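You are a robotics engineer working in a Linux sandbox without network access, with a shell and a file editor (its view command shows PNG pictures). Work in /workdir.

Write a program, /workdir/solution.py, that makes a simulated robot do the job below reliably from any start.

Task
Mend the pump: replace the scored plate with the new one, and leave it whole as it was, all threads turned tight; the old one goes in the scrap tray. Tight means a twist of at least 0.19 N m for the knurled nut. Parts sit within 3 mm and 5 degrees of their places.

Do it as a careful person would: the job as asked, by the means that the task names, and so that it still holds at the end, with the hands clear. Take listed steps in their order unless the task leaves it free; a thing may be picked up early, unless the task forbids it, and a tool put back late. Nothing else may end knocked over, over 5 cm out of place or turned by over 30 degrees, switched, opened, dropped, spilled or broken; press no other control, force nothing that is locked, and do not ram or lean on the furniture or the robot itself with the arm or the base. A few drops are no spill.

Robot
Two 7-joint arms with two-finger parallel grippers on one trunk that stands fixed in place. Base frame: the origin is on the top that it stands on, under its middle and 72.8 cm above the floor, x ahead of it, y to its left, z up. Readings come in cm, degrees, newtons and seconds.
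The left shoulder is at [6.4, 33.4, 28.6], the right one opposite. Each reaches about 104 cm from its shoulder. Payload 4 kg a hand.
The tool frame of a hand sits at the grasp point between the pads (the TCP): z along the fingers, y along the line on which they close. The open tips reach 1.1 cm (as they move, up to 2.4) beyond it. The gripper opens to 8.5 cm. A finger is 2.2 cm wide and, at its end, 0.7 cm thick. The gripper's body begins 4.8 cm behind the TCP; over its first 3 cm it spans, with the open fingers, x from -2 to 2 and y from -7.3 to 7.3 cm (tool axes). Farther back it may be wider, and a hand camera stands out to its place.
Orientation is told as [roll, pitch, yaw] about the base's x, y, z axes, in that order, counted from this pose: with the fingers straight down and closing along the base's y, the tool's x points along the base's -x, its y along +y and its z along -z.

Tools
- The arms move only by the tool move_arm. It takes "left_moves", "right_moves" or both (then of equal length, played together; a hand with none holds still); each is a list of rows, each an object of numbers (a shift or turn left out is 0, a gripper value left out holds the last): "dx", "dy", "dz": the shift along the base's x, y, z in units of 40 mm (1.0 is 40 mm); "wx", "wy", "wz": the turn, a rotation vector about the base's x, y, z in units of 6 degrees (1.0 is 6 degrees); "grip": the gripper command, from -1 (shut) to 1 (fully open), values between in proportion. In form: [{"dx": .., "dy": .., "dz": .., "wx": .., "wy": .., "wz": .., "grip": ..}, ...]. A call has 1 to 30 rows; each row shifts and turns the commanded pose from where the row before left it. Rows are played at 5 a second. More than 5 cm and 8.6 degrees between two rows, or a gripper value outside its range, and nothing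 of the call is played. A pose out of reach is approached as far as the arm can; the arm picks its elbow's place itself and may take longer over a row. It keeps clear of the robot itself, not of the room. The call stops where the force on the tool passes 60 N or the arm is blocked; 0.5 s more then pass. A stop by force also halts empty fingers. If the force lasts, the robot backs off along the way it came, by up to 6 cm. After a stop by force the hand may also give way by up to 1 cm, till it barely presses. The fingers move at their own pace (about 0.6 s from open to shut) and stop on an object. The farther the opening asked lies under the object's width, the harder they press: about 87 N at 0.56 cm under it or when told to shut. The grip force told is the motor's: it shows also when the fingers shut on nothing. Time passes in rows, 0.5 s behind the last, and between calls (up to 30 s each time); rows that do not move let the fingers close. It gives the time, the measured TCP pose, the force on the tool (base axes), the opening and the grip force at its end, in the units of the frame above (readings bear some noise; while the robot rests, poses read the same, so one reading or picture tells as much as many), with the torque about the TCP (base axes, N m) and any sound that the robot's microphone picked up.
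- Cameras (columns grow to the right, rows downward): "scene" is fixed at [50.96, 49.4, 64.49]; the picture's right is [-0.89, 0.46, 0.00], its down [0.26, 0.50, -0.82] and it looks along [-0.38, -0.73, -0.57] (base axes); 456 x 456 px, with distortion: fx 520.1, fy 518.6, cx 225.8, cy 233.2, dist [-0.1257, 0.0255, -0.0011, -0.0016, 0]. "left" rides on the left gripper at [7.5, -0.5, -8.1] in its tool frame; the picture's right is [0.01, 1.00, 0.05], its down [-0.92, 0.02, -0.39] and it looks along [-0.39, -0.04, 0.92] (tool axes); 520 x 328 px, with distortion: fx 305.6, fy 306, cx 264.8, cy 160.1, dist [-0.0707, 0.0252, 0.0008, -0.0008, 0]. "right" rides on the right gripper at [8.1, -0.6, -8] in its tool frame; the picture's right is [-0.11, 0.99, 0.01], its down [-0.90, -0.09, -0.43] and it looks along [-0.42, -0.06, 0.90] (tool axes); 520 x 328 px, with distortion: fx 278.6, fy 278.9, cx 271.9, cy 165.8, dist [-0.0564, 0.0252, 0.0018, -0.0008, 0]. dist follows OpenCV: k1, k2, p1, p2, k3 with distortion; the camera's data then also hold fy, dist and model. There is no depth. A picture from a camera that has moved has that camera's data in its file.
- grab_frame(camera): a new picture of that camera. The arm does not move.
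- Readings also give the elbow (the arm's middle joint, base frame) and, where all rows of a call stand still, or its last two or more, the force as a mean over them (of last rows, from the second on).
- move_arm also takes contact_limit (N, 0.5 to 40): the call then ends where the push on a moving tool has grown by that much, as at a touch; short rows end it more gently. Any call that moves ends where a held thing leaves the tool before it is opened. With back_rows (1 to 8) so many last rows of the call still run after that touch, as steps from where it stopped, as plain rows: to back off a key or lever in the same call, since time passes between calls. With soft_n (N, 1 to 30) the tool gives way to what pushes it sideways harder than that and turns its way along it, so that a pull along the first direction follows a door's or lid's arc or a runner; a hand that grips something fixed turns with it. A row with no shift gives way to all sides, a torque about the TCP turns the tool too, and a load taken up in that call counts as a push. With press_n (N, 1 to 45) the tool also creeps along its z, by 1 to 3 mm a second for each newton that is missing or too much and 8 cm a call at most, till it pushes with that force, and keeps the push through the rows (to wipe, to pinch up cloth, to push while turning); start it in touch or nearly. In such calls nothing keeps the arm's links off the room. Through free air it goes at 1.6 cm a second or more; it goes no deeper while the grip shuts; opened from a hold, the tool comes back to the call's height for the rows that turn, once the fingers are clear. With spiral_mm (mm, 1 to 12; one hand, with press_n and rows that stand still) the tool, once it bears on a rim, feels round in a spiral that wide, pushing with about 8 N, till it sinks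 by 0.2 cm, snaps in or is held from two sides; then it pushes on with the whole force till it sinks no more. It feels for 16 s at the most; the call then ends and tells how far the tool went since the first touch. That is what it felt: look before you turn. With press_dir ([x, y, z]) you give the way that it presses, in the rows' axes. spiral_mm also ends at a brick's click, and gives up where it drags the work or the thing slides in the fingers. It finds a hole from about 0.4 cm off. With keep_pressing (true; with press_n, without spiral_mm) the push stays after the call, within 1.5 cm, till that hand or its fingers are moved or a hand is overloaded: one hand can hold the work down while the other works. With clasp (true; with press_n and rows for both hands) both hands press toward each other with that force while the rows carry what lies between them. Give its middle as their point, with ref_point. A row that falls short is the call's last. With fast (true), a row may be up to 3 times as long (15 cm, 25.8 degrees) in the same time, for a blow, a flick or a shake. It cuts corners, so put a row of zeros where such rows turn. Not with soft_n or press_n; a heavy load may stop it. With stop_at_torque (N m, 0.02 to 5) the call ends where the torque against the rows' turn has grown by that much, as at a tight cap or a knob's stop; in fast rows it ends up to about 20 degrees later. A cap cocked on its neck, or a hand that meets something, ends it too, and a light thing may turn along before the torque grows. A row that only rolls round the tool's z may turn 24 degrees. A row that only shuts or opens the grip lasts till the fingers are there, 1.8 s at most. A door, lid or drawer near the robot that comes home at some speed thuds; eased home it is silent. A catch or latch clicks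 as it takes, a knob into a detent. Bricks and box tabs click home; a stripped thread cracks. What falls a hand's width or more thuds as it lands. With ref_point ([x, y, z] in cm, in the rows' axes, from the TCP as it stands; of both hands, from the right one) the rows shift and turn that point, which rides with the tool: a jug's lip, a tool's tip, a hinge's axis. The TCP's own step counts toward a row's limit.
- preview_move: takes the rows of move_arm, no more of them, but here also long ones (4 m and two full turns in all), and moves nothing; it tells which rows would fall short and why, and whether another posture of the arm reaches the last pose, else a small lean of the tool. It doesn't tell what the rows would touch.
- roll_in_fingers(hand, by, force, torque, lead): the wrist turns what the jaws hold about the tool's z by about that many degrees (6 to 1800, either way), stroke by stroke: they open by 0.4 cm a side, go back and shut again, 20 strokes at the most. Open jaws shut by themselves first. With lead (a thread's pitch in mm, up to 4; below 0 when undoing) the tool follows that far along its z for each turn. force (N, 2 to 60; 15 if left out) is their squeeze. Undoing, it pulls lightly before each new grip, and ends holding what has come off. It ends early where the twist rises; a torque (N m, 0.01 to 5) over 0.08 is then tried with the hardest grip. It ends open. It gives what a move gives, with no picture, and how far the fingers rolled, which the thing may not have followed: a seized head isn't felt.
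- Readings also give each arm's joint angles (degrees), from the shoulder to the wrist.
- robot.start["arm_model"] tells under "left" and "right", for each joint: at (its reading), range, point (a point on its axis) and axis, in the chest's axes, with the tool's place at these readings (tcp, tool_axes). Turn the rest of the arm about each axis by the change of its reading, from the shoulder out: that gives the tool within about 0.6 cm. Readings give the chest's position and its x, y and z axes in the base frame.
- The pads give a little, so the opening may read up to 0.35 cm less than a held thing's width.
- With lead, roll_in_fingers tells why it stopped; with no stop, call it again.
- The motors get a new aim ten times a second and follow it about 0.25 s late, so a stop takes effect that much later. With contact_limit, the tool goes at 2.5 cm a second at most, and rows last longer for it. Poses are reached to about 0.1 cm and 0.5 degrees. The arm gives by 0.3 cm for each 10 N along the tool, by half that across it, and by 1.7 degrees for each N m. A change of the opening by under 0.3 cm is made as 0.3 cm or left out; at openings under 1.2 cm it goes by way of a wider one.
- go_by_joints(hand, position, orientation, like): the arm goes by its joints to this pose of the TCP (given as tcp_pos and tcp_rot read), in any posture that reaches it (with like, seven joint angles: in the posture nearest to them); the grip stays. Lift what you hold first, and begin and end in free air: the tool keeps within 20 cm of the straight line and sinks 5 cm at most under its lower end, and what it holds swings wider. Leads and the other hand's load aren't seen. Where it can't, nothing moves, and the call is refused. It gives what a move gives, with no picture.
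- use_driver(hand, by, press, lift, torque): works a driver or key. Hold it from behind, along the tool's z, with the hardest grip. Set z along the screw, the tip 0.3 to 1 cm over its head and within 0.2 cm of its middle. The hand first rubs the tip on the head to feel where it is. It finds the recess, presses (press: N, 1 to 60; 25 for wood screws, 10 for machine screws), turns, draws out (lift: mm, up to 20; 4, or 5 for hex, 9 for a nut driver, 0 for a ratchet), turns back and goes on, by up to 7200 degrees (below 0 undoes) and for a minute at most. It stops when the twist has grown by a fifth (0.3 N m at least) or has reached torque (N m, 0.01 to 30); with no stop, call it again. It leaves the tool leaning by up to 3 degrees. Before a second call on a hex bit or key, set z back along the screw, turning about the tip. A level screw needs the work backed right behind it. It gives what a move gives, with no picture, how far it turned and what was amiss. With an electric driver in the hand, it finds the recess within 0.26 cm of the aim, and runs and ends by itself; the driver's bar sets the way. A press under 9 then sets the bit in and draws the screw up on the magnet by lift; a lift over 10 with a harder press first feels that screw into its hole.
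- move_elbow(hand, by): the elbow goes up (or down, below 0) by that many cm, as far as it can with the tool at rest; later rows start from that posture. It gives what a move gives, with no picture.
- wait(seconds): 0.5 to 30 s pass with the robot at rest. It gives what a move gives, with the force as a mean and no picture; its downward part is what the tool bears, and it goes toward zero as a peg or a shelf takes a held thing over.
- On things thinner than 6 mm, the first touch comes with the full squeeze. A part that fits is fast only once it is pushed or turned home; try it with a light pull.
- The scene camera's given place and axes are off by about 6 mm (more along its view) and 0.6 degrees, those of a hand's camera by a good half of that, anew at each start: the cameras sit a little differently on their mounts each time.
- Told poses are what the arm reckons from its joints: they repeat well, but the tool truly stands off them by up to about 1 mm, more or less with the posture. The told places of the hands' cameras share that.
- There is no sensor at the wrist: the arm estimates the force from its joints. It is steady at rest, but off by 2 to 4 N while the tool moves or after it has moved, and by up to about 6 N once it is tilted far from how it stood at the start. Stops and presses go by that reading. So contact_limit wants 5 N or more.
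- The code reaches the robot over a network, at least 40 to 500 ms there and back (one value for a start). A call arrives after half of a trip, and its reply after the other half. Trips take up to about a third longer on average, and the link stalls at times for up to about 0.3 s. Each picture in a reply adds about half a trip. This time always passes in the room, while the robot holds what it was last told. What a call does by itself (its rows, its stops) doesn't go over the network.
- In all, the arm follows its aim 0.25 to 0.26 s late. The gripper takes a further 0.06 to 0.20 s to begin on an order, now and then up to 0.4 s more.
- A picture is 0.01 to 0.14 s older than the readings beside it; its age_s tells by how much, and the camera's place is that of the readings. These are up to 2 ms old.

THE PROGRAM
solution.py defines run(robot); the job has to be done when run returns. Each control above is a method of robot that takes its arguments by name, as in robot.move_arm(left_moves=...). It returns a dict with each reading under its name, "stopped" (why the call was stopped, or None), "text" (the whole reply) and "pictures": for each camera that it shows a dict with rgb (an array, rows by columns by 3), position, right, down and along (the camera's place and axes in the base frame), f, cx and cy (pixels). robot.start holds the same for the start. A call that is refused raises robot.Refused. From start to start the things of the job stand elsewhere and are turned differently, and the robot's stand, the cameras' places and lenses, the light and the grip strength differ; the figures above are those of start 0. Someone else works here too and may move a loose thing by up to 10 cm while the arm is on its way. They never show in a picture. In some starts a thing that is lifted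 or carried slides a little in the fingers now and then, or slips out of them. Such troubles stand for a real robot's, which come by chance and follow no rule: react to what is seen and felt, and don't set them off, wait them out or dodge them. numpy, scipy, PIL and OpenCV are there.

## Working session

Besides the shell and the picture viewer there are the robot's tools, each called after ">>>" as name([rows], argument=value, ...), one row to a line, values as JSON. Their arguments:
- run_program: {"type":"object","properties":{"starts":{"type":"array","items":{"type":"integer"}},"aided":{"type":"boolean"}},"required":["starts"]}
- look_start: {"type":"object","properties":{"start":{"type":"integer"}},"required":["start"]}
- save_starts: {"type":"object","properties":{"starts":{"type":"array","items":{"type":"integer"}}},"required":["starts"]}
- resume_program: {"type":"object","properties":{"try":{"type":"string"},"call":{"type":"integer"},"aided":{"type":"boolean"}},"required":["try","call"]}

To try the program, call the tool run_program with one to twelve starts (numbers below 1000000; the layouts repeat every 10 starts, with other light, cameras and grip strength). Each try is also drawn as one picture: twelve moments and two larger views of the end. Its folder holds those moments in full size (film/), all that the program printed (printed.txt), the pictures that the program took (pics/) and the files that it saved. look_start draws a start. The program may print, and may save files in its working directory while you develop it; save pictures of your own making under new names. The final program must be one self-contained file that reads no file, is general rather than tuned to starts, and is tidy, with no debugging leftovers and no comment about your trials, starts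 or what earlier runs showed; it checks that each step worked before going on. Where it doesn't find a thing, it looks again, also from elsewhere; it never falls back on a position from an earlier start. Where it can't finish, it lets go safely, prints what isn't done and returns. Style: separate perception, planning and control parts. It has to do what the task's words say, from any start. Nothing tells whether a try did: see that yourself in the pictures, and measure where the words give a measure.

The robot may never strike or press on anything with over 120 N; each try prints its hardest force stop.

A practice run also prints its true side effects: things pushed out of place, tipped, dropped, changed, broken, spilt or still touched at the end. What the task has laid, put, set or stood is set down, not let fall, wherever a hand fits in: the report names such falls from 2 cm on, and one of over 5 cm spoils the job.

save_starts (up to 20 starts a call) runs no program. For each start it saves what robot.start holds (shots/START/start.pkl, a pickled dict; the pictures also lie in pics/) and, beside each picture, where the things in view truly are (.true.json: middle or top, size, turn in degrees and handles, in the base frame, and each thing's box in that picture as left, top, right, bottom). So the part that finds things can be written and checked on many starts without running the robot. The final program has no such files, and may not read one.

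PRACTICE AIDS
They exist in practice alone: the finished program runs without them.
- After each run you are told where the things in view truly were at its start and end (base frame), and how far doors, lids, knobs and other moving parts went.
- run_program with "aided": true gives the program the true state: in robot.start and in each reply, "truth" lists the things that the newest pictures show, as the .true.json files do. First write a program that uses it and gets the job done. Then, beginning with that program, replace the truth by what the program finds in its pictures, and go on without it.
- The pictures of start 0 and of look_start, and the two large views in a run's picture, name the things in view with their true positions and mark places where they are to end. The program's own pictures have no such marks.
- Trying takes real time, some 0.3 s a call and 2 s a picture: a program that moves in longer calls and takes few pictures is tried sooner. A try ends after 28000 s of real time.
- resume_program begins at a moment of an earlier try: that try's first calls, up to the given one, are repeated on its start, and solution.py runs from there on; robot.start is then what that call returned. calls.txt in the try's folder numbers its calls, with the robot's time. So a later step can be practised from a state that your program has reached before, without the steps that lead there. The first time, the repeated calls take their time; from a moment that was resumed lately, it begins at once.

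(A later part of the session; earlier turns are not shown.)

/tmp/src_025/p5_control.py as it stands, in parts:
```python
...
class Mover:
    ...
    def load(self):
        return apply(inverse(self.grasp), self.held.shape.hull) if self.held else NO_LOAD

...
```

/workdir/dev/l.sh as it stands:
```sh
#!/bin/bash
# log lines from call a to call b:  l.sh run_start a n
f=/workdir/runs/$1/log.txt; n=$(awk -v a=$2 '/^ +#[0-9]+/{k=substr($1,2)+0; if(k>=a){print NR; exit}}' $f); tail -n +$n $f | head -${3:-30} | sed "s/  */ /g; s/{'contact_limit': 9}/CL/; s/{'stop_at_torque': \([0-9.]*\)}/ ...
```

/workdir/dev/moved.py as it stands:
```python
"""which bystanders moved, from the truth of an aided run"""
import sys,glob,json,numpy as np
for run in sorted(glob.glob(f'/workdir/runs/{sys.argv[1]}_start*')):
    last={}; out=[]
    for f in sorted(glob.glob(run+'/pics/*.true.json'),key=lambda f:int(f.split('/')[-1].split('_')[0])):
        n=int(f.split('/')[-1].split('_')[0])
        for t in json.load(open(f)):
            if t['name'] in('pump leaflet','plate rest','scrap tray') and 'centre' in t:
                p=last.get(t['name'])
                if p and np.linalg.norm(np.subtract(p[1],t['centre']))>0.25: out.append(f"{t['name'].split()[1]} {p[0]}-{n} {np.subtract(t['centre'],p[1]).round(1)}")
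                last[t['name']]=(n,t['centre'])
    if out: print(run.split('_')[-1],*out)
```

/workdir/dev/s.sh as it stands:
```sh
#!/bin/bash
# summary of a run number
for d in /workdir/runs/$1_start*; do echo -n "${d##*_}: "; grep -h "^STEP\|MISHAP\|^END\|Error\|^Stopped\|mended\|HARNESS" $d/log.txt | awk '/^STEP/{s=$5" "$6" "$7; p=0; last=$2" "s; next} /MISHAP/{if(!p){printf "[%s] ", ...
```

>>> run_program(starts=[230,231,232,233,234,235,236,237,238,239], aided=true)

```text
start 230: the program ran to its end; ended at 2073 s after 1341 calls; force stops 0; side effects: none; picture: runs/025_start230/film.png
truly, at the start (base frame, cm): new plate middle [12.1, 4.7, 1.0], turned 94.0 degrees; gear case middle [20.1, -22.8, 4.2], turned 94.0 degrees; seal plate middle [20.1, -22.8, 5.3], turned 94.0 degrees; pump cover middle [20.1, -22.8, 6.2], turned 94.0 degrees; shaft coupling middle [20.2, -24.3, 8.4], turned 94.0 degrees; knurled nut middle [20.5, -28.8, 7.7], turned 158.0 degrees; knurled nut middle [19.7, -16.9, 7.7], turned -59.0 degrees; scored plate middle [20.1, -22.8, 3.1], turned 94.0 degrees; scrap tray top [3.8, -57.4, -0.5], turned 59.0 degrees
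truly, at the end (base frame, cm): new plate middle [20.2, -22.9, 3.1], turned 94.0 degrees; gear case middle [20.1, -22.9, 4.2], turned 94.0 degrees; drive gear middle [20.2, -24.3, 6.3], turned 93.0 degrees; idler gear middle [20.0, -21.4, 5.1], turned 112.0 degrees; seal plate middle [20.1, -22.9, 5.3], turned 94.0 degrees; pump cover middle [20.1, -22.8, 6.2], turned 94.0 degrees; shaft coupling middle [20.2, -24.4, 8.4], turned 95.0 degrees; knurled nut middle [20.5, -28.8, 7.6], turned -44.0 degrees; knurled nut middle [19.7, -16.9, 7.6], turned 71.0 degrees; scored plate middle [3.8, -57.6, -0.1], turned -122.0 degrees; scrap tray top [3.8, -57.5, -0.5], turned 59.0 degrees

start 231: the program ran to its end; ended at 2159 s after 1420 calls; force stops 0; side effects: gp rest was pushed out of place; picture: runs/025_start231/film.png
truly, at the start (base frame, cm): new plate middle [9.9, 15.8, 0.6], turned 101.0 degrees; gear case middle [21.8, -10.3, 4.0], turned 102.0 degrees; seal plate middle [21.8, -10.3, 5.1], turned 102.0 degrees; pump cover middle [21.8, -10.3, 5.9], turned 102.0 degrees; shaft coupling middle [22.1, -11.7, 8.0], turned 102.0 degrees; knurled nut middle [23.0, -15.8, 7.4], turned -57.0 degrees; knurled nut middle [20.6, -4.8, 7.4], turned 8.0 degrees; scored plate middle [21.8, -10.3, 2.9], turned 102.0 degrees; scrap tray middle [22.1, -34.8, 1.0], turned 90.0 degrees; pump base middle [21.8, -10.3, 3.5], turned 102.0 degrees
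truly, at the end (base frame, cm): new plate middle [21.8, -10.3, 2.9], turned 102.0 degrees; gear case middle [21.8, -10.3, 4.0], turned 102.0 degrees; drive gear middle [22.1, -11.7, 6.0], turned 102.0 degrees; idler gear middle [21.5, -8.9, 4.8], turned 122.0 degrees; seal plate middle [21.9, -10.3, 5.1], turned 102.0 degrees; pump cover middle [21.9, -10.3, 5.9], turned 102.0 degrees; shaft coupling middle [22.1, -11.7, 8.0], turned 103.0 degrees; knurled nut middle [23.0, -15.9, 7.2], turned -56.0 degrees; knurled nut middle [20.6, -4.8, 7.2], turned -120.0 degrees; scored plate middle [22.0, -34.8, 0.0], turned 90.0 degrees

start 232: the program ran to its end; ended at 1856 s after 1214 calls; force stops 0; side effects: none; picture: runs/025_start232/film.png
truly, at the start (base frame, cm): new plate middle [39.9, -49.8, 0.9], turned -53.0 degrees; gear case middle [18.0, -31.3, 4.1], turned -52.0 degrees; idler gear middle [18.9, -32.4, 4.9], turned -34.0 degrees; seal plate middle [18.0, -31.3, 5.1], turned -52.0 degrees; pump cover middle [18.0, -31.3, 6.0], turned -52.0 degrees; shaft coupling middle [17.2, -30.2, 8.1], turned -52.0 degrees; knurled nut middle [14.6, -26.9, 7.3], turned -52.0 degrees; knurled nut middle [21.4, -35.7, 7.4], turned 108.0 degrees; scored plate middle [18.0, -31.3, 3.1], turned -52.0 degrees; scrap tray top [14.6, 4.2, -0.2], turned -48.0 degrees; pump leaflet middle [50.2, -18.2, 12.4], turned -60.0 degrees; plate rest middle [36.7, -42.9, 0.2], turned -102.0 degrees; pump base middle [18.0, -31.3, 3.6], turned -52.0 degrees
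truly, at the end (base frame, cm): new plate middle [18.1, -31.2, 3.1], turned -52.0 degrees; gear case middle [18.1, -31.1, 4.1], turned -53.0 degrees; drive gear middle [17.3, -30.1, 6.1], turned -53.0 degrees; idler gear middle [18.9, -32.3, 4.9], turned -33.0 degrees; seal plate middle [18.1, -31.1, 5.1], turned -53.0 degrees; pump cover middle [18.2, -31.2, 6.0], turned -53.0 degrees; shaft coupling middle [17.3, -30.1, 8.0], turned -53.0 degrees; knurled nut middle [14.8, -26.8, 7.3], turned 108.0 degrees; knurled nut middle [21.5, -35.6, 7.3], turned -128.0 degrees; scored plate middle [15.2, 3.5, 0.2], turned -48.0 degrees; scrap tray top [14.6, 4.2, -0.2], turned -48.0 degrees

start 233: the program ran to its end; ended at 2670 s after 1159 calls; force stops 1, the hardest at 68 N; side effects: gp body was pushed out of place; gp drive is still touched; picture: runs/025_start233/film.png
truly, at the start (base frame, cm): new plate middle [5.4, 12.7, 0.3], turned -143.0 degrees; gear case middle [22.5, 35.7, 4.5], turned -139.0 degrees; seal plate middle [22.5, 35.7, 5.5], turned -139.0 degrees; pump cover middle [22.5, 35.7, 6.4], turned -139.0 degrees; shaft coupling middle [23.6, 36.6, 8.5], turned -139.0 degrees; knurled nut middle [26.8, 39.4, 7.7], turned -139.0 degrees; knurled nut middle [18.2, 32.0, 7.8], turned 84.0 degrees; scored plate middle [22.5, 35.7, 3.4], turned -139.0 degrees; scrap tray top [43.4, 62.0, 0.1], turned -110.0 degrees; pump leaflet middle [46.0, 16.5, 13.9], turned -148.0 degrees; scrap tray middle [43.4, 62.0, 1.4], turned -110.0 degrees; pump base middle [22.5, 35.7, 4.0], turned -139.0 degrees
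truly, at the end (base frame, cm): new plate middle [20.9, 28.4, 3.4], turned -110.0 degrees; gear case middle [21.0, 28.4, 4.5], turned -110.0 degrees; drive gear middle [20.3, -5.2, 4.3], turned 59.0 degrees; idler gear middle [13.9, 6.6, 1.2], turned 52.0 degrees; seal plate middle [33.3, -5.8, 0.0], turned -115.0 degrees; shaft coupling middle [28.0, 41.2, 1.2], turned -141.0 degrees; knurled nut middle [54.0, 47.0, 0.4], turned 52.0 degrees; scored plate middle [42.3, 63.0, 0.4], turned -113.0 degrees; scrap tray top [42.0, 62.1, 0.1], turned -113.0 degrees; plate rest middle [0.6, 17.9, 0.5], turned -164.0 degrees; pump base middle [21.0, 28.4, 4.0], turned -110.0 degrees; pump leaflet middle [43.5, 28.3, 3.9], turned -120.0 degrees

start 234: the program ran to its end; ended at 1897 s after 1144 calls; force stops 0; side effects: none; picture: runs/025_start234/film.png
truly, at the start (base frame, cm): new plate middle [7.1, 12.2, 0.9], turned 101.0 degrees; gear case middle [18.8, -13.9, 4.4], turned 102.0 degrees; pump cover middle [18.8, -13.9, 6.3], turned 102.0 degrees; shaft coupling middle [19.1, -15.4, 8.5], turned 102.0 degrees; knurled nut middle [20.0, -19.6, 7.7], turned -137.0 degrees; knurled nut middle [17.6, -8.3, 7.8], turned 52.0 degrees; scrap tray top [22.3, -39.4, -0.1], turned 109.0 degrees; scrap tray middle [22.3, -39.4, 1.2], turned 109.0 degrees
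truly, at the end (base frame, cm): gear case middle [18.9, -14.0, 4.4], turned 102.0 degrees; drive gear middle [19.2, -15.4, 6.4], turned 101.0 degrees; idler gear middle [18.5, -12.6, 5.2], turned 121.0 degrees; pump cover middle [18.8, -14.0, 6.3], turned 102.0 degrees; shaft coupling middle [19.2, -15.4, 8.5], turned 102.0 degrees; knurled nut middle [20.1, -19.6, 7.6], turned -85.0 degrees; knurled nut middle [17.7, -8.3, 7.6], turned -146.0 degrees; scored plate middle [21.7, -38.6, 0.2], turned 109.0 degrees; scrap tray top [22.3, -39.4, -0.1], turned 109.0 degrees

start 235: the program ran to its end; ended at 1958 s after 1244 calls; force stops 0; side effects: none; picture: runs/025_start235/film.png
truly, at the start (base frame, cm): new plate middle [7.3, 16.0, 1.4], turned 85.0 degrees; pump cover middle [10.9, -12.4, 6.2], turned 85.0 degrees; shaft coupling middle [10.8, -13.8, 8.3], turned 85.0 degrees; knurled nut middle [10.5, -18.0, 7.7], turned -93.0 degrees; knurled nut middle [11.4, -6.8, 7.5], turned 85.0 degrees; scrap tray top [20.9, -40.1, 0.0], turned 86.0 degrees; scrap tray middle [20.9, -40.1, 1.3], turned 86.0 degrees
truly, at the end (base frame, cm): new plate middle [10.8, -12.4, 3.3], turned 85.0 degrees; gear case middle [10.8, -12.4, 4.4], turned 85.0 degrees; drive gear middle [10.7, -13.7, 6.3], turned 85.0 degrees; idler gear middle [11.0, -11.0, 5.2], turned 102.0 degrees; seal plate middle [10.8, -12.4, 5.4], turned 85.0 degrees; pump cover middle [10.8, -12.3, 6.2], turned 85.0 degrees; shaft coupling middle [10.7, -13.7, 8.3], turned 84.0 degrees; knurled nut middle [10.3, -17.9, 7.5], turned 69.0 degrees; knurled nut middle [11.3, -6.8, 7.5], turned 56.0 degrees; scored plate middle [20.9, -39.0, 0.3], turned 86.0 degrees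; scrap tray top [20.9, -40.1, 0.0], turned 86.0 degrees

start 236: the program ran to its end; ended at 2007 s after 1282 calls; force stops 0; side effects: none; picture: runs/025_start236/film.png
truly, at the start (base frame, cm): new plate middle [20.2, -44.6, 1.7], turned -81.0 degrees; gear case middle [11.2, -17.5, 4.8], turned -83.0 degrees; seal plate middle [11.2, -17.5, 5.9], turned -83.0 degrees; pump cover middle [11.2, -17.5, 6.7], turned -83.0 degrees; shaft coupling middle [11.1, -16.1, 8.9], turned -83.0 degrees; knurled nut middle [10.6, -11.8, 8.1], turned -83.0 degrees; knurled nut middle [11.9, -23.2, 8.2], turned 125.0 degrees; scored plate middle [11.2, -17.5, 3.7], turned -83.0 degrees; scrap tray top [17.1, 8.7, 0.3], turned -103.0 degrees; pump leaflet middle [47.5, -25.4, 13.9], turned -85.0 degrees; plate rest middle [19.4, -47.7, 0.8], turned -140.0 degrees
truly, at the end (base frame, cm): new plate middle [11.3, -17.5, 3.7], turned -83.0 degrees; gear case middle [11.3, -17.5, 4.8], turned -83.0 degrees; drive gear middle [11.1, -16.1, 6.8], turned -83.0 degrees; idler gear middle [11.4, -18.9, 5.6], turned -63.0 degrees; seal plate middle [11.3, -17.5, 5.9], turned -83.0 degrees; pump cover middle [11.2, -17.5, 6.7], turned -83.0 degrees; shaft coupling middle [11.1, -16.0, 8.9], turned -82.0 degrees; knurled nut middle [10.6, -11.8, 8.0], turned 177.0 degrees; knurled nut middle [12.0, -23.2, 8.0], turned -19.0 degrees; scored plate middle [16.9, 7.6, 0.7], turned -103.0 degrees; scrap tray top [17.1, 8.7, 0.3], turned -103.0 degrees; scrap tray middle [17.1, 8.7, 1.6], turned -103.0 degrees

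start 237: the program ran to its end; ended at 2158 s after 1199 calls; force stops 0; side effects: none; picture: runs/025_start237/film.png
truly, at the start (base frame, cm): new plate middle [12.8, 11.4, 1.5], turned 81.0 degrees; gear case middle [14.9, -17.1, 4.9], turned 82.0 degrees; seal plate middle [14.9, -17.1, 5.9], turned 82.0 degrees; pump cover middle [14.9, -17.1, 6.8], turned 82.0 degrees; shaft coupling middle [14.7, -18.6, 9.1], turned 82.0 degrees; knurled nut middle [14.1, -23.0, 8.5], turned 178.0 degrees; knurled nut middle [15.7, -11.3, 8.3], turned -108.0 degrees; scored plate middle [14.9, -17.1, 3.7], turned 82.0 degrees; scrap tray top [25.4, -47.1, 0.2], turned 96.0 degrees; scrap tray middle [25.4, -47.1, 1.6], turned 96.0 degrees
truly, at the end (base frame, cm): new plate middle [15.2, -17.1, 3.7], turned 82.0 degrees; gear case middle [15.2, -17.0, 4.9], turned 82.0 degrees; drive gear middle [14.9, -18.5, 6.9], turned 83.0 degrees; seal plate middle [15.1, -17.0, 5.9], turned 82.0 degrees; pump cover middle [15.2, -17.1, 6.8], turned 83.0 degrees; shaft coupling middle [14.9, -18.4, 9.1], turned 82.0 degrees; knurled nut middle [14.4, -22.9, 8.2], turned 96.0 degrees; knurled nut middle [15.9, -11.1, 8.2], turned -67.0 degrees; scored plate middle [25.1, -46.2, 0.6], turned 96.0 degrees; scrap tray top [25.4, -47.1, 0.2], turned 96.0 degrees

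start 238: the program ran to its end; ended at 53 s after 48 calls; force stops 0; side effects: none; picture: runs/025_start238/film.png
truly, at the start (base frame, cm): new plate middle [10.2, 3.8, -0.3], turned 95.0 degrees; gear case middle [21.5, -22.6, 4.4], turned 100.0 degrees; idler gear middle [21.3, -21.1, 5.3], turned 118.0 degrees; pump cover middle [21.5, -22.6, 6.4], turned 100.0 degrees; shaft coupling middle [21.8, -24.0, 8.6], turned 100.0 degrees; knurled nut middle [22.6, -28.4, 7.9], turned 70.0 degrees; knurled nut middle [20.5, -16.8, 8.0], turned 102.0 degrees; pump base middle [21.5, -22.6, 3.9], turned 100.0 degrees; scrap tray middle [18.8, -56.5, 1.3], turned 83.0 degrees
truly, at the end (base frame, cm): new plate middle [10.2, 3.8, -0.3], turned 95.0 degrees; gear case middle [21.5, -22.6, 4.4], turned 100.0 degrees; idler gear middle [21.3, -21.1, 5.3], turned 118.0 degrees; pump cover middle [21.5, -22.6, 6.4], turned 100.0 degrees; shaft coupling middle [21.8, -24.0, 8.6], turned 100.0 degrees; knurled nut middle [22.6, -28.4, 7.9], turned 70.0 degrees; knurled nut middle [20.5, -16.8, 8.0], turned 102.0 degrees; scrap tray middle [18.8, -56.5, 1.3], turned 83.0 degrees

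start 239: the program ran to its end; ended at 1921 s after 1167 calls; force stops 0; side effects: none; picture: runs/025_start239/film.png
truly, at the start (base frame, cm): new plate middle [18.4, -22.6, 0.7], turned -96.0 degrees; gear case middle [14.2, 5.7, 3.9], turned -94.0 degrees; idler gear middle [14.1, 4.3, 4.7], turned -76.0 degrees; seal plate middle [14.2, 5.7, 4.9], turned -94.0 degrees; pump cover middle [14.2, 5.7, 5.7], turned -94.0 degrees; shaft coupling middle [14.3, 7.1, 7.8], turned -94.0 degrees; knurled nut middle [14.6, 11.3, 7.3], turned -163.0 degrees; knurled nut middle [13.9, 0.1, 7.1], turned 105.0 degrees; scored plate middle [14.2, 5.7, 2.8], turned -94.0 degrees; scrap tray top [24.6, 28.8, -0.5], turned -69.0 degrees; pump leaflet middle [44.0, -9.0, 11.8], turned -107.0 degrees; scrap tray middle [24.6, 28.8, 0.9], turned -69.0 degrees; pump base middle [14.2, 5.7, 3.4], turned -94.0 degrees; plate rest middle [17.4, -19.6, -0.2], turned -126.0 degrees
truly, at the end (base frame, cm): new plate middle [14.3, 5.7, 2.8], turned -96.0 degrees; gear case middle [14.3, 5.7, 3.9], turned -96.0 degrees; drive gear middle [14.4, 7.1, 5.8], turned -96.0 degrees; idler gear middle [14.2, 4.3, 4.7], turned -78.0 degrees; seal plate middle [14.3, 5.7, 4.9], turned -96.0 degrees; pump cover middle [14.3, 5.7, 5.7], turned -96.0 degrees; shaft coupling middle [14.4, 7.1, 7.8], turned -96.0 degrees; knurled nut middle [14.9, 11.3, 7.0], turned 123.0 degrees; knurled nut middle [13.8, 0.2, 7.0], turned 56.0 degrees; scored plate middle [24.7, 28.9, -0.1], turned -69.0 degrees; scrap tray top [24.6, 28.8, -0.5], turned -69.0 degrees; pump leaflet middle [44.0, -9.0, 11.8], turned -107.0 degrees
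```

```bash
cd /workdir; bash dev/s.sh 025 | cut -c1-2500; python dev/moved.py 025; tail -30 runs/025_start238/log.txt | sed 's/  */ /g' | cut -c1-330 | uniq | head -14; head -20 runs/025_start238/log.txt | sed 's/  */ /g' | cut -c1-400
```

```text
start230: [fit gear case]  #600 the gear case isn't where it was;[fit cover ]  #706 a part slipped out of the fingers; The pump is mended. last #1339 withdraw   | END t=2073 real=4090
start231: [fit new plate]  #541 a part slipped out of the fingers;[fit idler gear]  #634 the idler gear isn't where it was;[fit cover ]  #745 a part slipped out of the fingers; The pump is mended. last #1418 withdraw   | END t=2159 real=4062
start232:  The pump is mended. last #1212 withdraw   | END t=1856 real=3361
start233: [find_things  ]  #168 the arm has no way to where it is needed;[take_off second nut]  #616 a part slipped out of the fingers;[take_off idler gear]  #746 the pump isn't where it was; #758 the pump isn't where it was; #773 the fingers didn't get round the idler gear; #780 the fingers didn't get round the idler gear; #786 the pump isn't where it was; #805 the fingers didn't get round the idler gear; #815 the fingers didn't get round the idler gear; #824 the fingers didn't get round the idler gear; #832 the fingers didn't get round the idler gear; #838 the pump isn't where it was; #854 the fingers didn't get round the idler gear;[take_off drive gear]  #891 the arm was stopped;[take_off gear case]  #913 the fingers didn't get round the gear case; #924 the fingers didn't get round the gear case; #933 the fingers didn't get round the gear case; #943 the fingers didn't get round the gear case; #951 the fingers didn't get round the gear case; #964 the arm was stopped;[fit drive gear]  #1079 a part slipped out of the fingers; #1156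 something is in the way of the drive gear; #1159 no hand can move the drive gear; #1159 no hand can move the drive gear; #1159 no hand can move the drive gear; #1159 no hand can move the drive gear; #1159 no hand can move the drive gear; #1159 no hand can move the drive gear; #1159 no hand can move the drive gear; #1159 no hand can move the drive gear; #1159 no hand can move the drive gear; #1159 no hand can move the drive gear; #1159 no hand can move the drive gear; #1159 no hand can move the drive gear; #1159 no hand can move the drive gear; #1159 no hand can move the drive gear;[bring drive gear]  #1159 no hand can move the drive gear; #1159 no hand can move the drive gear; #1159 no hand can move the drive gear; #1159 no hand can move the drive gear; #1159 no hand can move the drive gear; #1159 no hand can move the drive gear; #1159 no hand can move the drive gear; #1159 no hand can move the drive gear; #1159 no hand can move the drive gear; #1159 no hand can move the drive gear; STOPPED BY HARNESS last #1159 bring drive gear | END t=2670 real=3519
start234:  The pump is mended. last #1142 withdraw   | END t=1897 real=3545
start235:  The pump is mended. last #1242 withdraw   | END t=1958 real=4173
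start236: [fit new plate]  #589 the fingers didn't close on the new plate; #599 the new plate has moved; The pump is mended. last #1280 withdraw   | END t=2007 real=3434
start237:  The pump is mended. last #1197 withdraw   | END t=2158 real=4107
start238: [survey  ]  #3 the arm fell short; #6 the arm fell short; #9 the arm fell short; #12 the arm fell short; #15 the arm fell short; #18 the arm fell short; #21 the arm fell short; #24 the arm fell short; #27 the arm fell short; #30 the arm fell short; #33 the arm fell short; #36 the arm fell short; #39 the arm fell short; #42 the arm fell short; #45 the arm fell short; #48 the arm fell short; Stopped, as the arm fell short. Not done: look round; find the pump, the scrap tray and the new plate; make room for the work; take off the coupling;  last #0 survey   | END t=53 real=34
start239: [fit new plate]  #483 the new plate isn't where it was; The pump is mended. last #1165 withdraw   | END t=1921 real=3759
start231 rest 590-623 [-6.6 -3.2  0. ]
start233 leaflet 115-119 [1.4 1.1 0. ] leaflet 119-157 [ 0.1 -0.3  0. ] leaflet 219-224 [ 0.  -0.8  0. ] leaflet 224-227 [1.6 1.  0. ] leaflet 705-711 [ 0.4 -0.5  0. ] leaflet 711-714 [ 1.  -1.3  0. ] leaflet 788-793 [0.8 0.1 0. ] leaflet 798-802 [-7.9 19.8 -6.4] tray 788-802 [-1.4  0.1  0. ] leaflet 802-806 [ 0.8 -3.2 -1.9] leaflet 917-920 [ 0.2 -0.3 -0.7] leaflet 920-928 [ 0.2 -0.3  0.1] leaflet 946-952 [-3.6 -4.  -0.1] leaflet 966-979 [0.3 0.3 0. ] leaflet 979-988 [0.2 0.2 0. ] leaflet 988-998 [0.4 0.1 0. ] leaflet 1008-1016 [0.3 0.2 0. ] leaflet 1016-1018 [ 0.   0.  -0.8]
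start236 rest 639-648 [1.6 0.5 0. ]
start239 rest 528-532 [ 0.9 -0.4  0. ]
 #33 36.4 l 3 [53.52 -9.32 34.55] [-0.1 -0.1 0.1] F [1. 1. 0.] Mz -0.14 w 8.52 0.0 q [ 42 59 0 2 0 119 138] ['left hand out of reach, approached as far as the arm can']
MISHAP #33 the arm fell short
 recover
 #34 37.5 l 3 [53.52 -9.32 34.55] [-0.1 -0.1 0.1] F [1. 1. 0.] Mz -0.12 w 8.52 0.1 q [ 42 59 0 2 0 119 138] ['left hand out of reach, approached as far as the arm can']
 #35 38.5 l 3 [53.52 -9.32 34.55] [-0.1 -0.1 0.1] F [1. 1. 0.] Mz -0.11 w 8.52 0.0 q [ 42 59 0 2 0 119 138] ['left hand out of reach, approached as far as the arm can']
 #36 39.6 l 3 [53.52 -9.32 34.55] [-0.1 -0.1 0.1] F [1. 1. 0.] Mz -0.12 w 8.52 0.1 q [ 42 59 0 2 0 119 138] ['left hand out of reach, approached as far as the arm can']
MISHAP #36 the arm fell short
 recover
 #37 40.7 l 3 [53.52 -9.32 34.55] [-0.1 -0.1 0.1] F [1. 1. 0.] Mz -0.12 w 8.52 0.1 q [ 42 59 0 2 0 119 138] ['left hand out of reach, approached as far as the arm can']
 #38 41.7 l 3 [53.52 -9.32 34.55] [-0.1 -0.1 0.1] F [ 1. 1. -0.] Mz -0.12 w 8.52 0.0 q [ 42 59 0 2 0 119 138] ['left hand out of reach, approached as far as the arm can']
 #39 42.9 l 3 [53.52 -9.32 34.55] [-0.1 -0.1 0.1] F [1. 1. 0.] Mz -0.13 w 8.52 0.0 q [ 42 59 0 2 0 119 138] ['left hand out of reach, approached as far as the arm can']
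MISHAP #39 the arm fell short
 recover
 #40 43.9 l 3 [53.52 -9.32 34.55] [-0.1 -0.1 0.1] F [1. 1. 0.] Mz -0.13 w 8.52 0.1 q [ 42 59 0 2 0 119 138] ['left hand out of reach, approached as far as the arm can']
STEP #0 t=0 real=0,107MB survey
 #1 1.7 l 5 [53.53 -9.31 34.44] [-0.1 -0.1 0. ] F [ 0. -0. -0.] Mz -0.08 w 8.52 0.1 q [ 42 58 0 4 0 117 138] ['left hand out of reach, approached as far as the arm can']
 #2 2.8 l 3 [53.53 -9.3 34.46] [-0.1 -0.1 0.1] F [-0. 0. -0.] Mz -0.19 w 8.52 0.2 q [ 42 58 0 3 0 118 138] ['left hand out of reach, approached as far as the arm can']
 #3 4.0 l 3 [53.52 -9.32 34.54] [-0.1 -0.1 0.1] F [1. 1. 0.] Mz -0.13 w 8.52 0.0 q [ 42 59 0 2 0 119 138] ['left hand out of reach, approached as far as the arm can']
MISHAP #3 the arm fell short
 recover
 #4 5.1 l 3 [53.52 -9.32 34.55] [-0.1 -0.1 0.1] F [1. 1. 0.] Mz -0.12 w 8.52 0.0 q [ 42 59 0 2 0 119 138] ['left hand out of reach, approached as far as the arm can']
 #5 6.1 l 3 [53.52 -9.32 34.55] [-0.1 -0.1 0.1] F [1. 1. 0.] Mz -0.12 w 8.52 0.0 q [ 42 59 0 2 0 119 138] ['left hand out of reach, approached as far as the arm can']
 #6 7.2 l 3 [53.52 -9.32 34.55] [-0.1 -0.1 0.1] F [1. 1. 0.] Mz -0.12 w 8.52 0.1 q [ 42 59 0 2 0 119 138] ['left hand out of reach, approached as far as the arm can']
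MISHAP #6 the arm fell short
 recover
 #7 8.3 l 3 [53.52 -9.32 34.55] [-0.1 -0.1 0.1] F [1. 1. 0.] Mz -0.12 w 8.52 0.1 q [ 42 59 0 2 0 119 138] ['left hand out of reach, approached as far as the arm can']
 #8 9.4 l 3 [53.52 -9.32 34.55] [-0.1 -0.1 0. ] F [1. 1. 0.] Mz -0.12 w 8.52 0.0 q [ 42 59 0 2 0 119 138] ['left hand out of reach, approached as far as the arm can']
 #9 10.5 l 3 [53.52 -9.32 34.55] [-0.1 -0.1 0.1] F [1. 1. 0.] Mz -0.13 w 8.52 0.1 q [ 42 59 0 2 0 119 138] ['left hand out of reach, approached as far as the arm can']
MISHAP #9 the arm fell short
 recover
 #10 11.6 l 3 [53.52 -9.32 34.55] [-0.1 -0.1 0.1] F [1. 1. 0.] Mz -0.12 w 8.52 0.1 q [ 42 59 0 2 0 119 138] ['left hand out of reach, approached as far as the arm can']
 #11 12.7 l 3 [53.52 -9.32 34.55] [-0.1 -0.1 0.1] F [1. 1. 0.] Mz -0.12 w 8.52 0.1 q [ 42 59 0 2 0 119 138] ['left hand out of reach, approached as far as the arm can']
 #12 13.8 l 3 [53.52 -9.32 34.55] [-0.1 -0.1 0.1] F [1. 1. 0.] Mz -0.13 w 8.52 0.0 q [ 42 59 0 2 0 119 138] ['left hand out of reach, approached as far as the arm can']
MISHAP #12 the arm fell short
```

```bash
cd /workdir; bash dev/l.sh 025_start231 522 75 175
```

```text
 #523 925.5 l 9 [22.65 -12.12 21.37] [0.1 0.3 90.1] F [-1 -2 -2] Mz 0.05 w 8.51 0.0 q [80 28 16 88 -8 65 28] 
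 574 spot_pump True 0.58/0.58/0.58x2 (21.84,-10.36,-0.76 h102.3 t0.0) ERR [0.04 -0.06 0.02] yaw 0.3 tt 0 0.1s
 close_on new plate (-0.32,0.00,2.36 h-0.0 t170.0)
 #526 930.1 l 18 [10.6 15.61 6.17] [21.1 -11.9 96.7] F [-1 -2 -0] Mz -0.2 w 8.51 0.1 q [60 30 10 139 -28 37 56] 
 #527 931.3 l 2 [10.6 15.62 6.17] [21.1 -11.8 96.7] F [-1 -2 -0] Mz -0.2 w 7.13 0.1 q [60 30 10 139 -28 37 56] 
 578 spot new plate True 0.85/0.85/0.85x1 loose (9.75,15.87,0.26 h100.8 t20.8) ERR [-0.04 0.08 -0.06] yaw -0.2 tt 21 0.0s
 #529 932.5 l 2 [10.69 15.56 6.28] [21.1 -11.1 96.7] F [-0 -2 -1] Mz -0.3 w 7.13 0.0 q [60 29 9 139 -28 37 57] 
 #530 933.5 l 2 [10.69 15.72 6.18] [21.4 -10.8 97.2] F [-0 -2 -2] Mz -0.25 w 7.13 0.1 q [58 29 9 139 -29 36 58] 
 #531 934.5 l 2 [10.6 15.62 6.19] [21 -11.1 96.7] F [0 -2 -2] Mz -0.14 w 7.13 0.0 q [60 29 9 139 -28 36 57] 
 #532 936.9 l 9 CL [10.71 15.67 2.42] [21.3 -11.1 97 ] F [-0 -2 -2] Mz -0.17 w 7.13 0.0 q [55 37 4 140 -34 28 63] 
 583 spot new plate True 0.81/0.81/0.81x1 loose (9.75,15.88,0.26 h100.8 t20.9) ERR [-0.04 0.09 -0.06] yaw -0.2 tt 21 0.0s
 #534 938.0 l 2 [10.65 15.59 2.44] [21.3 -11 97 ] F [-0 -2 -2] Mz -0.18 w 7.13 0.2 q [55 37 4 140 -34 28 63] 
 #535 939.0 l 2 [10.58 15.66 2.5 ] [21.1 -10.8 96.7] F [0 -2 -2] Mz -0.19 w 7.13 0.1 q [56 37 4 140 -34 27 63] 
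 #536 940.0 l 2 [10.66 15.73 2.5 ] [21.1 -10.8 96.7] F [-0 -2 -2] Mz -0.32 w 7.13 0.1 q [55 37 4 140 -34 27 63] 
 #537 941.9 l 2 [10.69 15.73 2.48] [21 -10.9 97.2] F [-0 -2 -2] Mz -0.33 w 4.64 19.1 q [55 37 4 140 -34 27 63] 
 #538 943.6 l 5 CL [10.67 15.71 3.99] [21 -10.9 97.2] F [-0 -1 -6] Mz -0.2 w 4.64 19.6 q [58 34 7 140 -33 31 61] 
 590 spot_held new plate True 0.77/0.78/0.78x2 held (9.77,15.83,1.76 h101.2 t20.8) ERR [-0.03 0.04 0.04] yaw 0.2 tt 21 0.0s
 plan move new plate seat Move(3,left,seat,(21.84,-10.36,2.62 h102.3 t0.0)) 0.0s
 put new plate Move(3,left,seat,(21.84,-10.36,2.62 h102.3 t0.0))
 insert new plate Move(3,left,seat,(21.84,-10.36,2.62 h102.3 t0.0))
 #541 945.6 l 27 [12.43 15.27 13.09] [19.1 -11.3 97.4] F [0 -2 -1] Mz -0.13 w 4.0 0.1 q [63 17 14 133 -18 52 45] STOP stopped in row 6 (left hand): the held thing left the too
MISHAP #541 a part slipped out of the fingers
 recover
 #542 948.2 l wait {'seconds': 2.0} [12.44 15.26 13.08] [19.1 -11.4 97.3] F [0 -2 -1] Mz -0.08 w 4.0 0.0 q [63 17 14 133 -18 52 45] 
 #543 949.4 l 2 [12.44 15.26 13.08] [19.1 -11.4 97.3] F [0 -2 -1] Mz -0.07 w 5.2 0.0 q [63 17 14 133 -18 52 45] 
 look_at_pump
 look_at [21.84 -10.36 3.52] 28 None
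 #545 952.6 l 12 [22.05 -12.41 21.37] [0.2 0.1 75 ] F [0 -1 0] Mz -0.18 w 5.2 0.1 q [76 28 8 88 -4 65 39] 
 #546 954.0 l 2 [22.05 -12.39 21.35] [0.2 0.1 75.1] F [0 -1 0] Mz -0.15 w 8.48 0.0 q [76 28 8 88 -4 65 39] 
 598 spot_pump True 0.63/0.63/0.63x2 (21.85,-10.34,-0.76 h102.3 t0.0) 0.1s
 find new plate
 look_at [11.6 15.42 -0.76] 30 None
 #549 957.2 l 11 [11.78 12.76 18.95] [-0.1 -0.2 75 ] F [-1 -2 0] Mz -0.1 w 8.48 0.1 q [79 -4 5 135 1 49 30] 
 601 locate new plate 1 22 | 0.76 (14.22,16.20,-0.76 h90.8 t0.0) | 0.41 (1.66,12.40,2.79 h-18.8 t36.0) 2s
 plan move new plate seat Move(55,right,seat,(21.85,-10.34,2.62 h102.3 t0.0)) 0.0s
 pick new plate Move(55,right,seat,(21.85,-10.34,2.62 h102.3 t0.0))
 #552 963.1 l 13 [34.7 8.05 41.94] [0 0.4 138.9] F [-0 -1 -0] Mz -0.08 w 8.48 0.1 q [64 9 29 77 -4 95 5] 
 #553 965.7 l go_by_joints [37.46 5.65 95.89] [1.1 88 140.1] F [2 3 -4] Mz -0.83 w 8.48 0.1 q [42 -8 1 40 0 60 0] 
 #554 968.5 r go_by_joints [40.59 -48.58 43.95] [-0.1 0 155.8] F [2 1 2] Mz -0.07 w 8.51 0.1 q [-22 9 3 72 -1 99 1] 
 look_at_pump
 look_at [21.85 -10.34 3.52] 28 None
 #556 973.7 r 22 [24.47 -14.18 20.13] [0.1 0.2 150.4] F [1 2 1] Mz 0.01 w 8.51 0.0 q [11 4 -36 125 3 52 -79] 
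 608 spot_pump True 0.66/0.66/0.66x2 (21.89,-10.28,-0.74 h102.3 t0.0) 0.1s
 close_on new plate (0.16,0.00,2.29 h180.0 t175.0)
 #558 974.9 r move_elbow {'by': 15} [24.49 -14.19 20.14] [0 0.2 150.3] F [1 1 1] Mz 0.02 w 8.51 0.1 q [11 4 -36 125 3 52 -79] ['right hand out of reach, approached as far as t
 #560 980.4 r 24 [14.23 16.28 5.06] [0 -5.3 -89.4] F [0 2 2] Mz 0.04 w 8.51 0.2 q [53 59 -53 87 49 66 -27] 
 #561 981.6 r 2 [14.24 16.26 5.04] [0 -5.3 -89.4] F [0 2 3] Mz 0.04 w 7.13 0.0 q [53 59 -53 87 49 66 -27] 
 613 spot new plate True 0.88/0.88/0.88x1 loose (14.22,16.26,-0.77 h90.8 t0.3) 0.0s
 #563 982.7 r 2 [14.23 16.39 5.07] [-0.1 -4.6 -89.3] F [1 1 0] Mz -0.01 w 7.13 0.1 q [53 59 -53 88 49 65 -27] 
 #564 985.1 r 9 CL [14.18 16.42 1.54] [-0.4 -5 -89.3] F [1 2 1] Mz 0.02 w 7.13 0.0 q [54 62 -52 88 52 62 -29] 
 616 spot new plate True 0.88/0.88/0.88x1 loose (14.23,16.21,-0.78 h90.8 t0.4) 0.0s
 #566 986.3 r 2 [14.31 16.35 1.46] [-0.4 -5 -89.3] F [-0 3 0] Mz 0.01 w 7.13 0.0 q [53 62 -52 88 52 62 -29] 
 #567 987.3 r 2 [14.19 16.44 1.57] [-0.4 -5 -88.8] F [-1 2 0] Mz -0.02 w 7.13 0.1 q [54 62 -52 88 52 62 -28] 
 #568 988.3 r 2 [14.27 16.33 1.51] [-0.1 -4.6 -89.3] F [-0 2 -0] Mz -0.02 w 7.13 0.1 q [54 62 -51 88 52 61 -29] 
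 #569 990.0 r 2 [14.27 16.32 1.51] [-0.1 -4.6 -89.3] F [1 2 -1] Mz -0.06 w 4.64 19.4 q [54 62 -51 88 52 61 -29] 
 #570 991.6 r 5 CL [14.33 16.31 3.02] [-0.1 -4.6 -89.3] F [0 3 -6] Mz -0.09 w 4.64 19.9 q [53 60 -52 88 51 63 -29] 
 623 spot_held new plate True 0.86/0.86/0.86x2 held (14.31,16.18,0.73 h90.8 t0.3) ERR [0.01 -0.02 -0.06] yaw -0.2 tt 180 0.0s
 plan move new plate seat Move(2,right,seat,(21.89,-10.28,2.64 h102.3 t0.0)) 0.0s
 put new plate Move(2,right,seat,(21.89,-10.28,2.64 h102.3 t0.0))
 insert new plate Move(2,right,seat,(21.89,-10.28,2.64 h102.3 t0.0))
 #572 994.0 r move_elbow {'by': 15} [14.32 16.31 3.04] [-0.1 -4.6 -89.3] F [2 0 -4] Mz -0.11 w 4.64 20.2 q [71 49 -17 89 18 49 -4] ['right hand out of reach, approached as far
 #574 999.3 r 23 [21.82 -10.1 11.67] [-0.2 -4.9 -77.9] F [-0 1 -3] Mz 0.04 w 4.64 19.7 q [39 19 -24 129 18 39 26] 
 627 spot_held new plate True 0.79/0.80/0.80x2 held (21.88,-10.21,9.37 h102.3 t0.5) ERR [0.08 -0.01 -0.02] yaw 0.3 tt 180 0.0s
 627 shows_pump True 0.56/0.56/0.56x1 (21.89,-10.28,-0.74 h102.3 t0.0) ERR [0.09 0.02 0.03] yaw 0.3 tt 0 0.0s
 #576 1000.9 r 4 CL [21.87 -10.2 10.4 ] [0.5 -4.3 -77.4] F [1 2 -4] Mz 0.04 w 4.64 19.8 q [40 21 -23 131 20 35 24] 
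 #577 1001.9 r 2 [21.8 -10.21 10.36] [0.5 -4.9 -78 ] F [1 1 -3] Mz -0.02 w 4.64 20.0 q [41 21 -23 130 20 36 23] 
 #578 1005.5 r 15 CL [21.81 -10.15 4.95] [0.1 -4.6 -78 ] F [-1 1 -2] Mz -0.01 w 4.64 19.4 q [48 29 -14 134 26 24 17] 
 #579 1006.9 r 2 [21.81 -10.16 4.95] [0.1 -4.6 -78 ] F [-1 0 2] Mz -0.04 w 7.13 0.0 q [48 29 -14 134 26 24 17] 
 #580 1008.3 r 4 [21.77 -10.22 8.47] [0.1 -4.6 -78 ] F [1 2 -0] Mz -0.07 w 7.13 0.0 q [43 24 -20 132 21 31 22] 
 633 spot_pump True 0.60/0.60/0.60x2 (21.87,-10.28,-0.74 h102.4 t0.0) ERR [0.07 0.02 0.03] yaw 0.4 tt 0 0.1s
 633 spot new plate True 0.64/0.64/0.64x1 seated (21.86,-10.24,2.64 h102.0 t0.0) rise 0.01 ERR [0.06 0.06 0.05] yaw 0.0 tt 180 0.0s
STEP #581 t=1008 real=2094,314MB fit gear case
 plan move gear case seat Move(6,right,seat,(21.87,-10.28,3.29 h102.4 t0.0)) 0.0s
 pick gear case Move(6,right,seat,(21.87,-10.28,3.29 h102.4 t0.0))
 close_on gear case (0.00,0.00,2.16 h0.0 t180.0)
```

```bash
cd /workdir; cat dev/raw.py; python - <<'E'
import json,glob
for f in sorted(glob.glob('/workdir/runs/025_start231/pics/*.true.json'),key=lambda f:int(f.split('/')[-1].split('_')[0])):
    n=int(f.split('/')[-1].split('_')[0])
    if n<760:
        t=[(t['name'],t.get('centre'),t.get('yaw'),t.get('tilt'),t.get('size') if 'rest' in t['name'] else '') for t in json.load(open(f)) if t['name'] in('plate rest','new plate')]
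        if t and (n>560 or n<20): print(n,t)
E
```

```text
import sys,glob,cv2,numpy as np
ims=[]; cols=3; s=1.0
for a in sys.argv[1:]:
    if '_' in a: run=a
    elif a[0]=='c': cols=int(a[1:])
    elif a[0]=='s': s=float(a[1:])
    else:
        im=cv2.imread(glob.glob(f'/workdir/runs/{run}/pics/{int(a):03d}_*.png')[0]); im=cv2.resize(im,None,fx=s,fy=s,interpolation=cv2.INTER_CUBIC); cv2.putText(im,f'{run[9:]} {a}',(3,16),0,0.6,(0,255,255),1); ims.append(im)
H=max(i.shape[0] for i in ims); W=max(i.shape[1] for i in ims); A=np.zeros((-(-len(ims)//cols)*H,cols*W,3),np.uint8)
for k,im in enumerate(ims): r,c=divmod(k,cols); A[r*H:r*H+im.shape[0],c*W:c*W+im.shape[1]]=im
cv2.imwrite('/workdir/dev/a.png',A)
9 [('new plate', [9.9, 15.8, 0.6], 101.0, 21, '')]
13 [('new plate', [9.9, 15.8, 0.6], 101.0, 21, '')]
15 [('new plate', [9.9, 15.8, 0.6], 101.0, 21, '')]
18 [('new plate', [9.9, 15.8, 0.6], 101.0, 21, '')]
563 [('new plate', [9.9, 15.8, 0.6], 101.0, 21, '')]
567 [('new plate', [9.9, 15.8, 0.6], 101.0, 21, '')]
571 [('new plate', [9.9, 15.8, 0.6], 101.0, 21, '')]
574 [('new plate', [9.9, 15.8, 0.6], 101.0, 21, ''), ('plate rest', [6.7, 17.0, -0.1], 96.0, 0, [11.0, 6.0, 1.5])]
578 [('new plate', [9.9, 15.8, 0.6], 101.0, 21, ''), ('plate rest', [6.7, 17.0, -0.1], 96.0, 0, [11.0, 6.0, 1.5])]
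583 [('new plate', [9.9, 15.8, 0.6], 101.0, 21, ''), ('plate rest', [6.7, 17.0, -0.1], 96.0, 0, [11.0, 6.0, 1.5])]
590 [('new plate', [9.9, 15.8, 2.0], 101.0, 21, ''), ('plate rest', [6.6, 17.0, -0.1], 96.0, 0, [11.0, 6.0, 1.5])]
623 [('new plate', [14.3, 16.2, 1.1], 91.0, 180, ''), ('plate rest', [0.0, 13.8, -0.1], 164.0, 0, [11.0, 6.0, 1.5])]
627 [('new plate', [21.8, -10.2, 9.7], 102.0, 180, ''), ('plate rest', [0.0, 13.8, -0.1], 164.0, 0, [11.0, 6.0, 1.5])]
633 [('new plate', [21.8, -10.3, 2.9], 102.0, 180, ''), ('plate rest', [0.0, 13.8, -0.1], 164.0, 0, [11.0, 6.0, 1.5])]
637 [('new plate', [21.8, -10.3, 2.9], 102.0, 180, ''), ('plate rest', [0.0, 13.8, -0.1], 164.0, 0, [11.0, 6.0, 1.5])]
642 [('new plate', [21.8, -10.3, 2.9], 102.0, 180, ''), ('plate rest', [0.0, 13.8, -0.1], 164.0, 0, [11.0, 6.0, 1.5])]
645 [('new plate', [21.8, -10.3, 2.9], 102.0, 180, ''), ('plate rest', [0.0, 13.8, -0.1], 164.0, 0, [11.0, 6.0, 1.5])]
648 [('new plate', [21.8, -10.3, 2.9], 102.0, 180, ''), ('plate rest', [0.0, 13.8, -0.1], 164.0, 0, [11.0, 6.0, 1.5])]
657 [('new plate', [21.8, -10.3, 2.9], 102.0, 180, ''), ('plate rest', [0.0, 13.8, -0.1], 164.0, 0, [11.0, 6.0, 1.5])]
662 [('new plate', [21.8, -10.3, 2.9], 102.0, 180, ''), ('plate rest', [0.0, 13.8, -0.1], 164.0, 0, [11.0, 6.0, 1.5])]
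666 [('new plate', [21.8, -10.3, 2.9], 102.0, 180, ''), ('plate rest', [0.0, 13.8, -0.1], 164.0, 0, [11.0, 6.0, 1.5])]
672 [('new plate', [21.8, -10.3, 2.9], 102.0, 180, ''), ('plate rest', [0.0, 13.8, -0.1], 164.0, 0, [11.0, 6.0, 1.5])]
675 [('new plate', [21.8, -10.3, 2.9], 102.0, 180, ''), ('plate rest', [0.0, 13.8, -0.1], 164.0, 0, [11.0, 6.0, 1.5])]
683 [('new plate', [21.8, -10.3, 2.9], 102.0, 180, ''), ('plate rest', [0.0, 13.8, -0.1], 164.0, 0, [11.0, 6.0, 1.5])]
687 [('new plate', [21.8, -10.3, 2.9], 102.0, 180, ''), ('plate rest', [0.0, 13.8, -0.1], 164.0, 0, [11.0, 6.0, 1.5])]
691 [('new plate', [21.8, -10.3, 2.9], 102.0, 180, ''), ('plate rest', [0.0, 13.8, -0.1], 164.0, 0, [11.0, 6.0, 1.5])]
694 [('new plate', [21.8, -10.3, 2.9], 102.0, 180, ''), ('plate rest', [0.0, 13.8, -0.1], 164.0, 0, [11.0, 6.0, 1.5])]
697 [('new plate', [21.8, -10.3, 2.9], 102.0, 180, ''), ('plate rest', [0.0, 13.8, -0.1], 164.0, 0, [11.0, 6.0, 1.5])]
700 [('new plate', [21.8, -10.3, 2.9], 102.0, 180, ''), ('plate rest', [0.0, 13.8, -0.1], 164.0, 0, [11.0, 6.0, 1.5])]
706 [('new plate', [21.8, -10.3, 2.9], 102.0, 180, ''), ('plate rest', [0.0, 13.8, -0.1], 164.0, 0, [11.0, 6.0, 1.5])]
710 [('new plate', [21.8, -10.3, 2.9], 102.0, 180, ''), ('plate rest', [0.0, 13.8, -0.1], 164.0, 0, [11.0, 6.0, 1.5])]
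713 [('new plate', [21.8, -10.3, 2.9], 102.0, 180, ''), ('plate rest', [0.0, 13.8, -0.1], 164.0, 0, [11.0, 6.0, 1.5])]
717 [('new plate', [21.8, -10.3, 2.9], 102.0, 180, ''), ('plate rest', [0.0, 13.8, -0.1], 164.0, 0, [11.0, 6.0, 1.5])]
722 [('new plate', [21.8, -10.3, 2.9], 102.0, 180, ''), ('plate rest', [0.0, 13.8, -0.1], 164.0, 0, [11.0, 6.0, 1.5])]
725 [('new plate', [21.8, -10.3, 2.9], 102.0, 180, ''), ('plate rest', [0.0, 13.8, -0.1], 164.0, 0, [11.0, 6.0, 1.5])]
731 [('new plate', [21.8, -10.3, 2.9], 102.0, 180, ''), ('plate rest', [0.0, 13.8, -0.1], 164.0, 0, [11.0, 6.0, 1.5])]
735 [('new plate', [21.8, -10.3, 2.9], 102.0, 180, ''), ('plate rest', [0.0, 13.8, -0.1], 164.0, 0, [11.0, 6.0, 1.5])]
739 [('new plate', [21.8, -10.3, 2.9], 102.0, 180, ''), ('plate rest', [0.0, 13.8, -0.1], 164.0, 0, [11.0, 6.0, 1.5])]
743 [('new plate', [21.8, -10.3, 2.9], 102.0, 180, ''), ('plate rest', [0.0, 13.8, -0.1], 164.0, 0, [11.0, 6.0, 1.5])]
746 [('new plate', [21.8, -10.3, 2.9], 102.0, 180, ''), ('plate rest', [0.0, 13.8, -0.1], 164.0, 0, [11.0, 6.0, 1.5])]
749 [('new plate', [21.8, -10.3, 2.9], 102.0, 180, ''), ('plate rest', [0.0, 13.8, -0.1], 164.0, 0, [11.0, 6.0, 1.5])]
753 [('new plate', [21.8, -10.3, 2.9], 102.0, 180, ''), ('plate rest', [0.0, 13.8, -0.1], 164.0, 0, [11.0, 6.0, 1.5])]
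```

```bash
cd /workdir; python dev/raw.py 025_start231 578 590 601 613 025_start236 639 648; python - <<'E'
import json,glob
seen={}
for f in glob.glob('/workdir/runs/02[05]_start*/pics/*.true.json'):
    r=f.split('/')[3]
    if r in seen: continue
    for t in json.load(open(f)):
        if t['name']=='plate rest': seen[r]=t
for r in sorted(seen): print(r,{k:v for k,v in seen[r].items() if k!='name'})
E
```

```text
020_start200 {'centre': [10.6, 7.6, -0.1], 'size': [10.4, 5.6, 1.5], 'yaw': 117.0, 'tilt': 0, 'foot_top_z': [-0.9, 0.7]}
020_start201 {'centre': [6.7, 17.0, -0.1], 'size': [11.0, 6.0, 1.5], 'yaw': 96.0, 'tilt': 0, 'foot_top_z': [-0.8, 0.7]}
020_start202 {'centre': [36.7, -42.9, 0.2], 'size': [11.8, 6.4, 1.6], 'yaw': -102.0, 'tilt': 0, 'foot_top_z': [-0.6, 1.0]}
020_start204 {'centre': [5.0, 16.2, 0.2], 'size': [11.0, 6.0, 1.4], 'yaw': 57.0, 'tilt': 0, 'foot_top_z': [-0.5, 0.9]}
020_start205 {'centre': [0.8, 19.5, 0.4], 'size': [11.7, 6.4, 1.5], 'yaw': 34.0, 'tilt': 0, 'foot_top_z': [-0.4, 1.1]}
020_start206 {'centre': [19.4, -47.8, 0.8], 'size': [10.3, 5.6, 1.6], 'yaw': -140.0, 'tilt': 0, 'foot_top_z': [0.0, 1.6]}
020_start207 {'centre': [9.0, 15.4, 0.6], 'size': [10.9, 5.9, 1.5], 'yaw': 132.0, 'tilt': 0, 'foot_top_z': [-0.2, 1.3]}
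020_start208 {'centre': [16.6, 4.0, 0.1], 'size': [11.6, 6.3, 1.5], 'yaw': 90.0, 'tilt': 0, 'foot_top_z': [-0.6, 0.8]}
020_start209 {'centre': [17.4, -19.6, -0.2], 'size': [11.5, 6.3, 1.4], 'yaw': -126.0, 'tilt': 0, 'foot_top_z': [-0.9, 0.5]}
025_start230 {'centre': [10.6, 7.7, -0.1], 'size': [10.4, 5.6, 1.5], 'yaw': 117.0, 'tilt': 0, 'foot_top_z': [-0.8, 0.7]}
025_start231 {'centre': [6.7, 17.0, -0.1], 'size': [11.0, 6.0, 1.5], 'yaw': 96.0, 'tilt': 0, 'foot_top_z': [-0.8, 0.7]}
025_start232 {'centre': [36.7, -42.9, 0.2], 'size': [11.8, 6.4, 1.6], 'yaw': -102.0, 'tilt': 0, 'foot_top_z': [-0.6, 1.0]}
025_start233 {'centre': [0.6, 17.9, 0.5], 'size': [11.0, 6.0, 1.5], 'yaw': -164.0, 'tilt': 0, 'foot_top_z': [-0.3, 1.2]}
025_start234 {'centre': [5.0, 16.2, 0.2], 'size': [11.0, 6.0, 1.4], 'yaw': 57.0, 'tilt': 0, 'foot_top_z': [-0.5, 0.9]}
025_start235 {'centre': [5.7, 18.6, 0.4], 'size': [11.7, 6.4, 1.5], 'yaw': 91.0, 'tilt': 0, 'foot_top_z': [-0.4, 1.1]}
025_start236 {'centre': [21.0, -47.2, 0.8], 'size': [10.3, 5.6, 1.6], 'yaw': -139.0, 'tilt': 0, 'foot_top_z': [0.0, 1.6]}
025_start237 {'centre': [9.0, 15.3, 0.6], 'size': [10.9, 5.9, 1.5], 'yaw': 133.0, 'tilt': 0, 'foot_top_z': [-0.2, 1.3]}
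025_start239 {'centre': [18.3, -20.0, -0.2], 'size': [11.5, 6.3, 1.4], 'yaw': -128.0, 'tilt': 0, 'foot_top_z': [-0.9, 0.5]}
```

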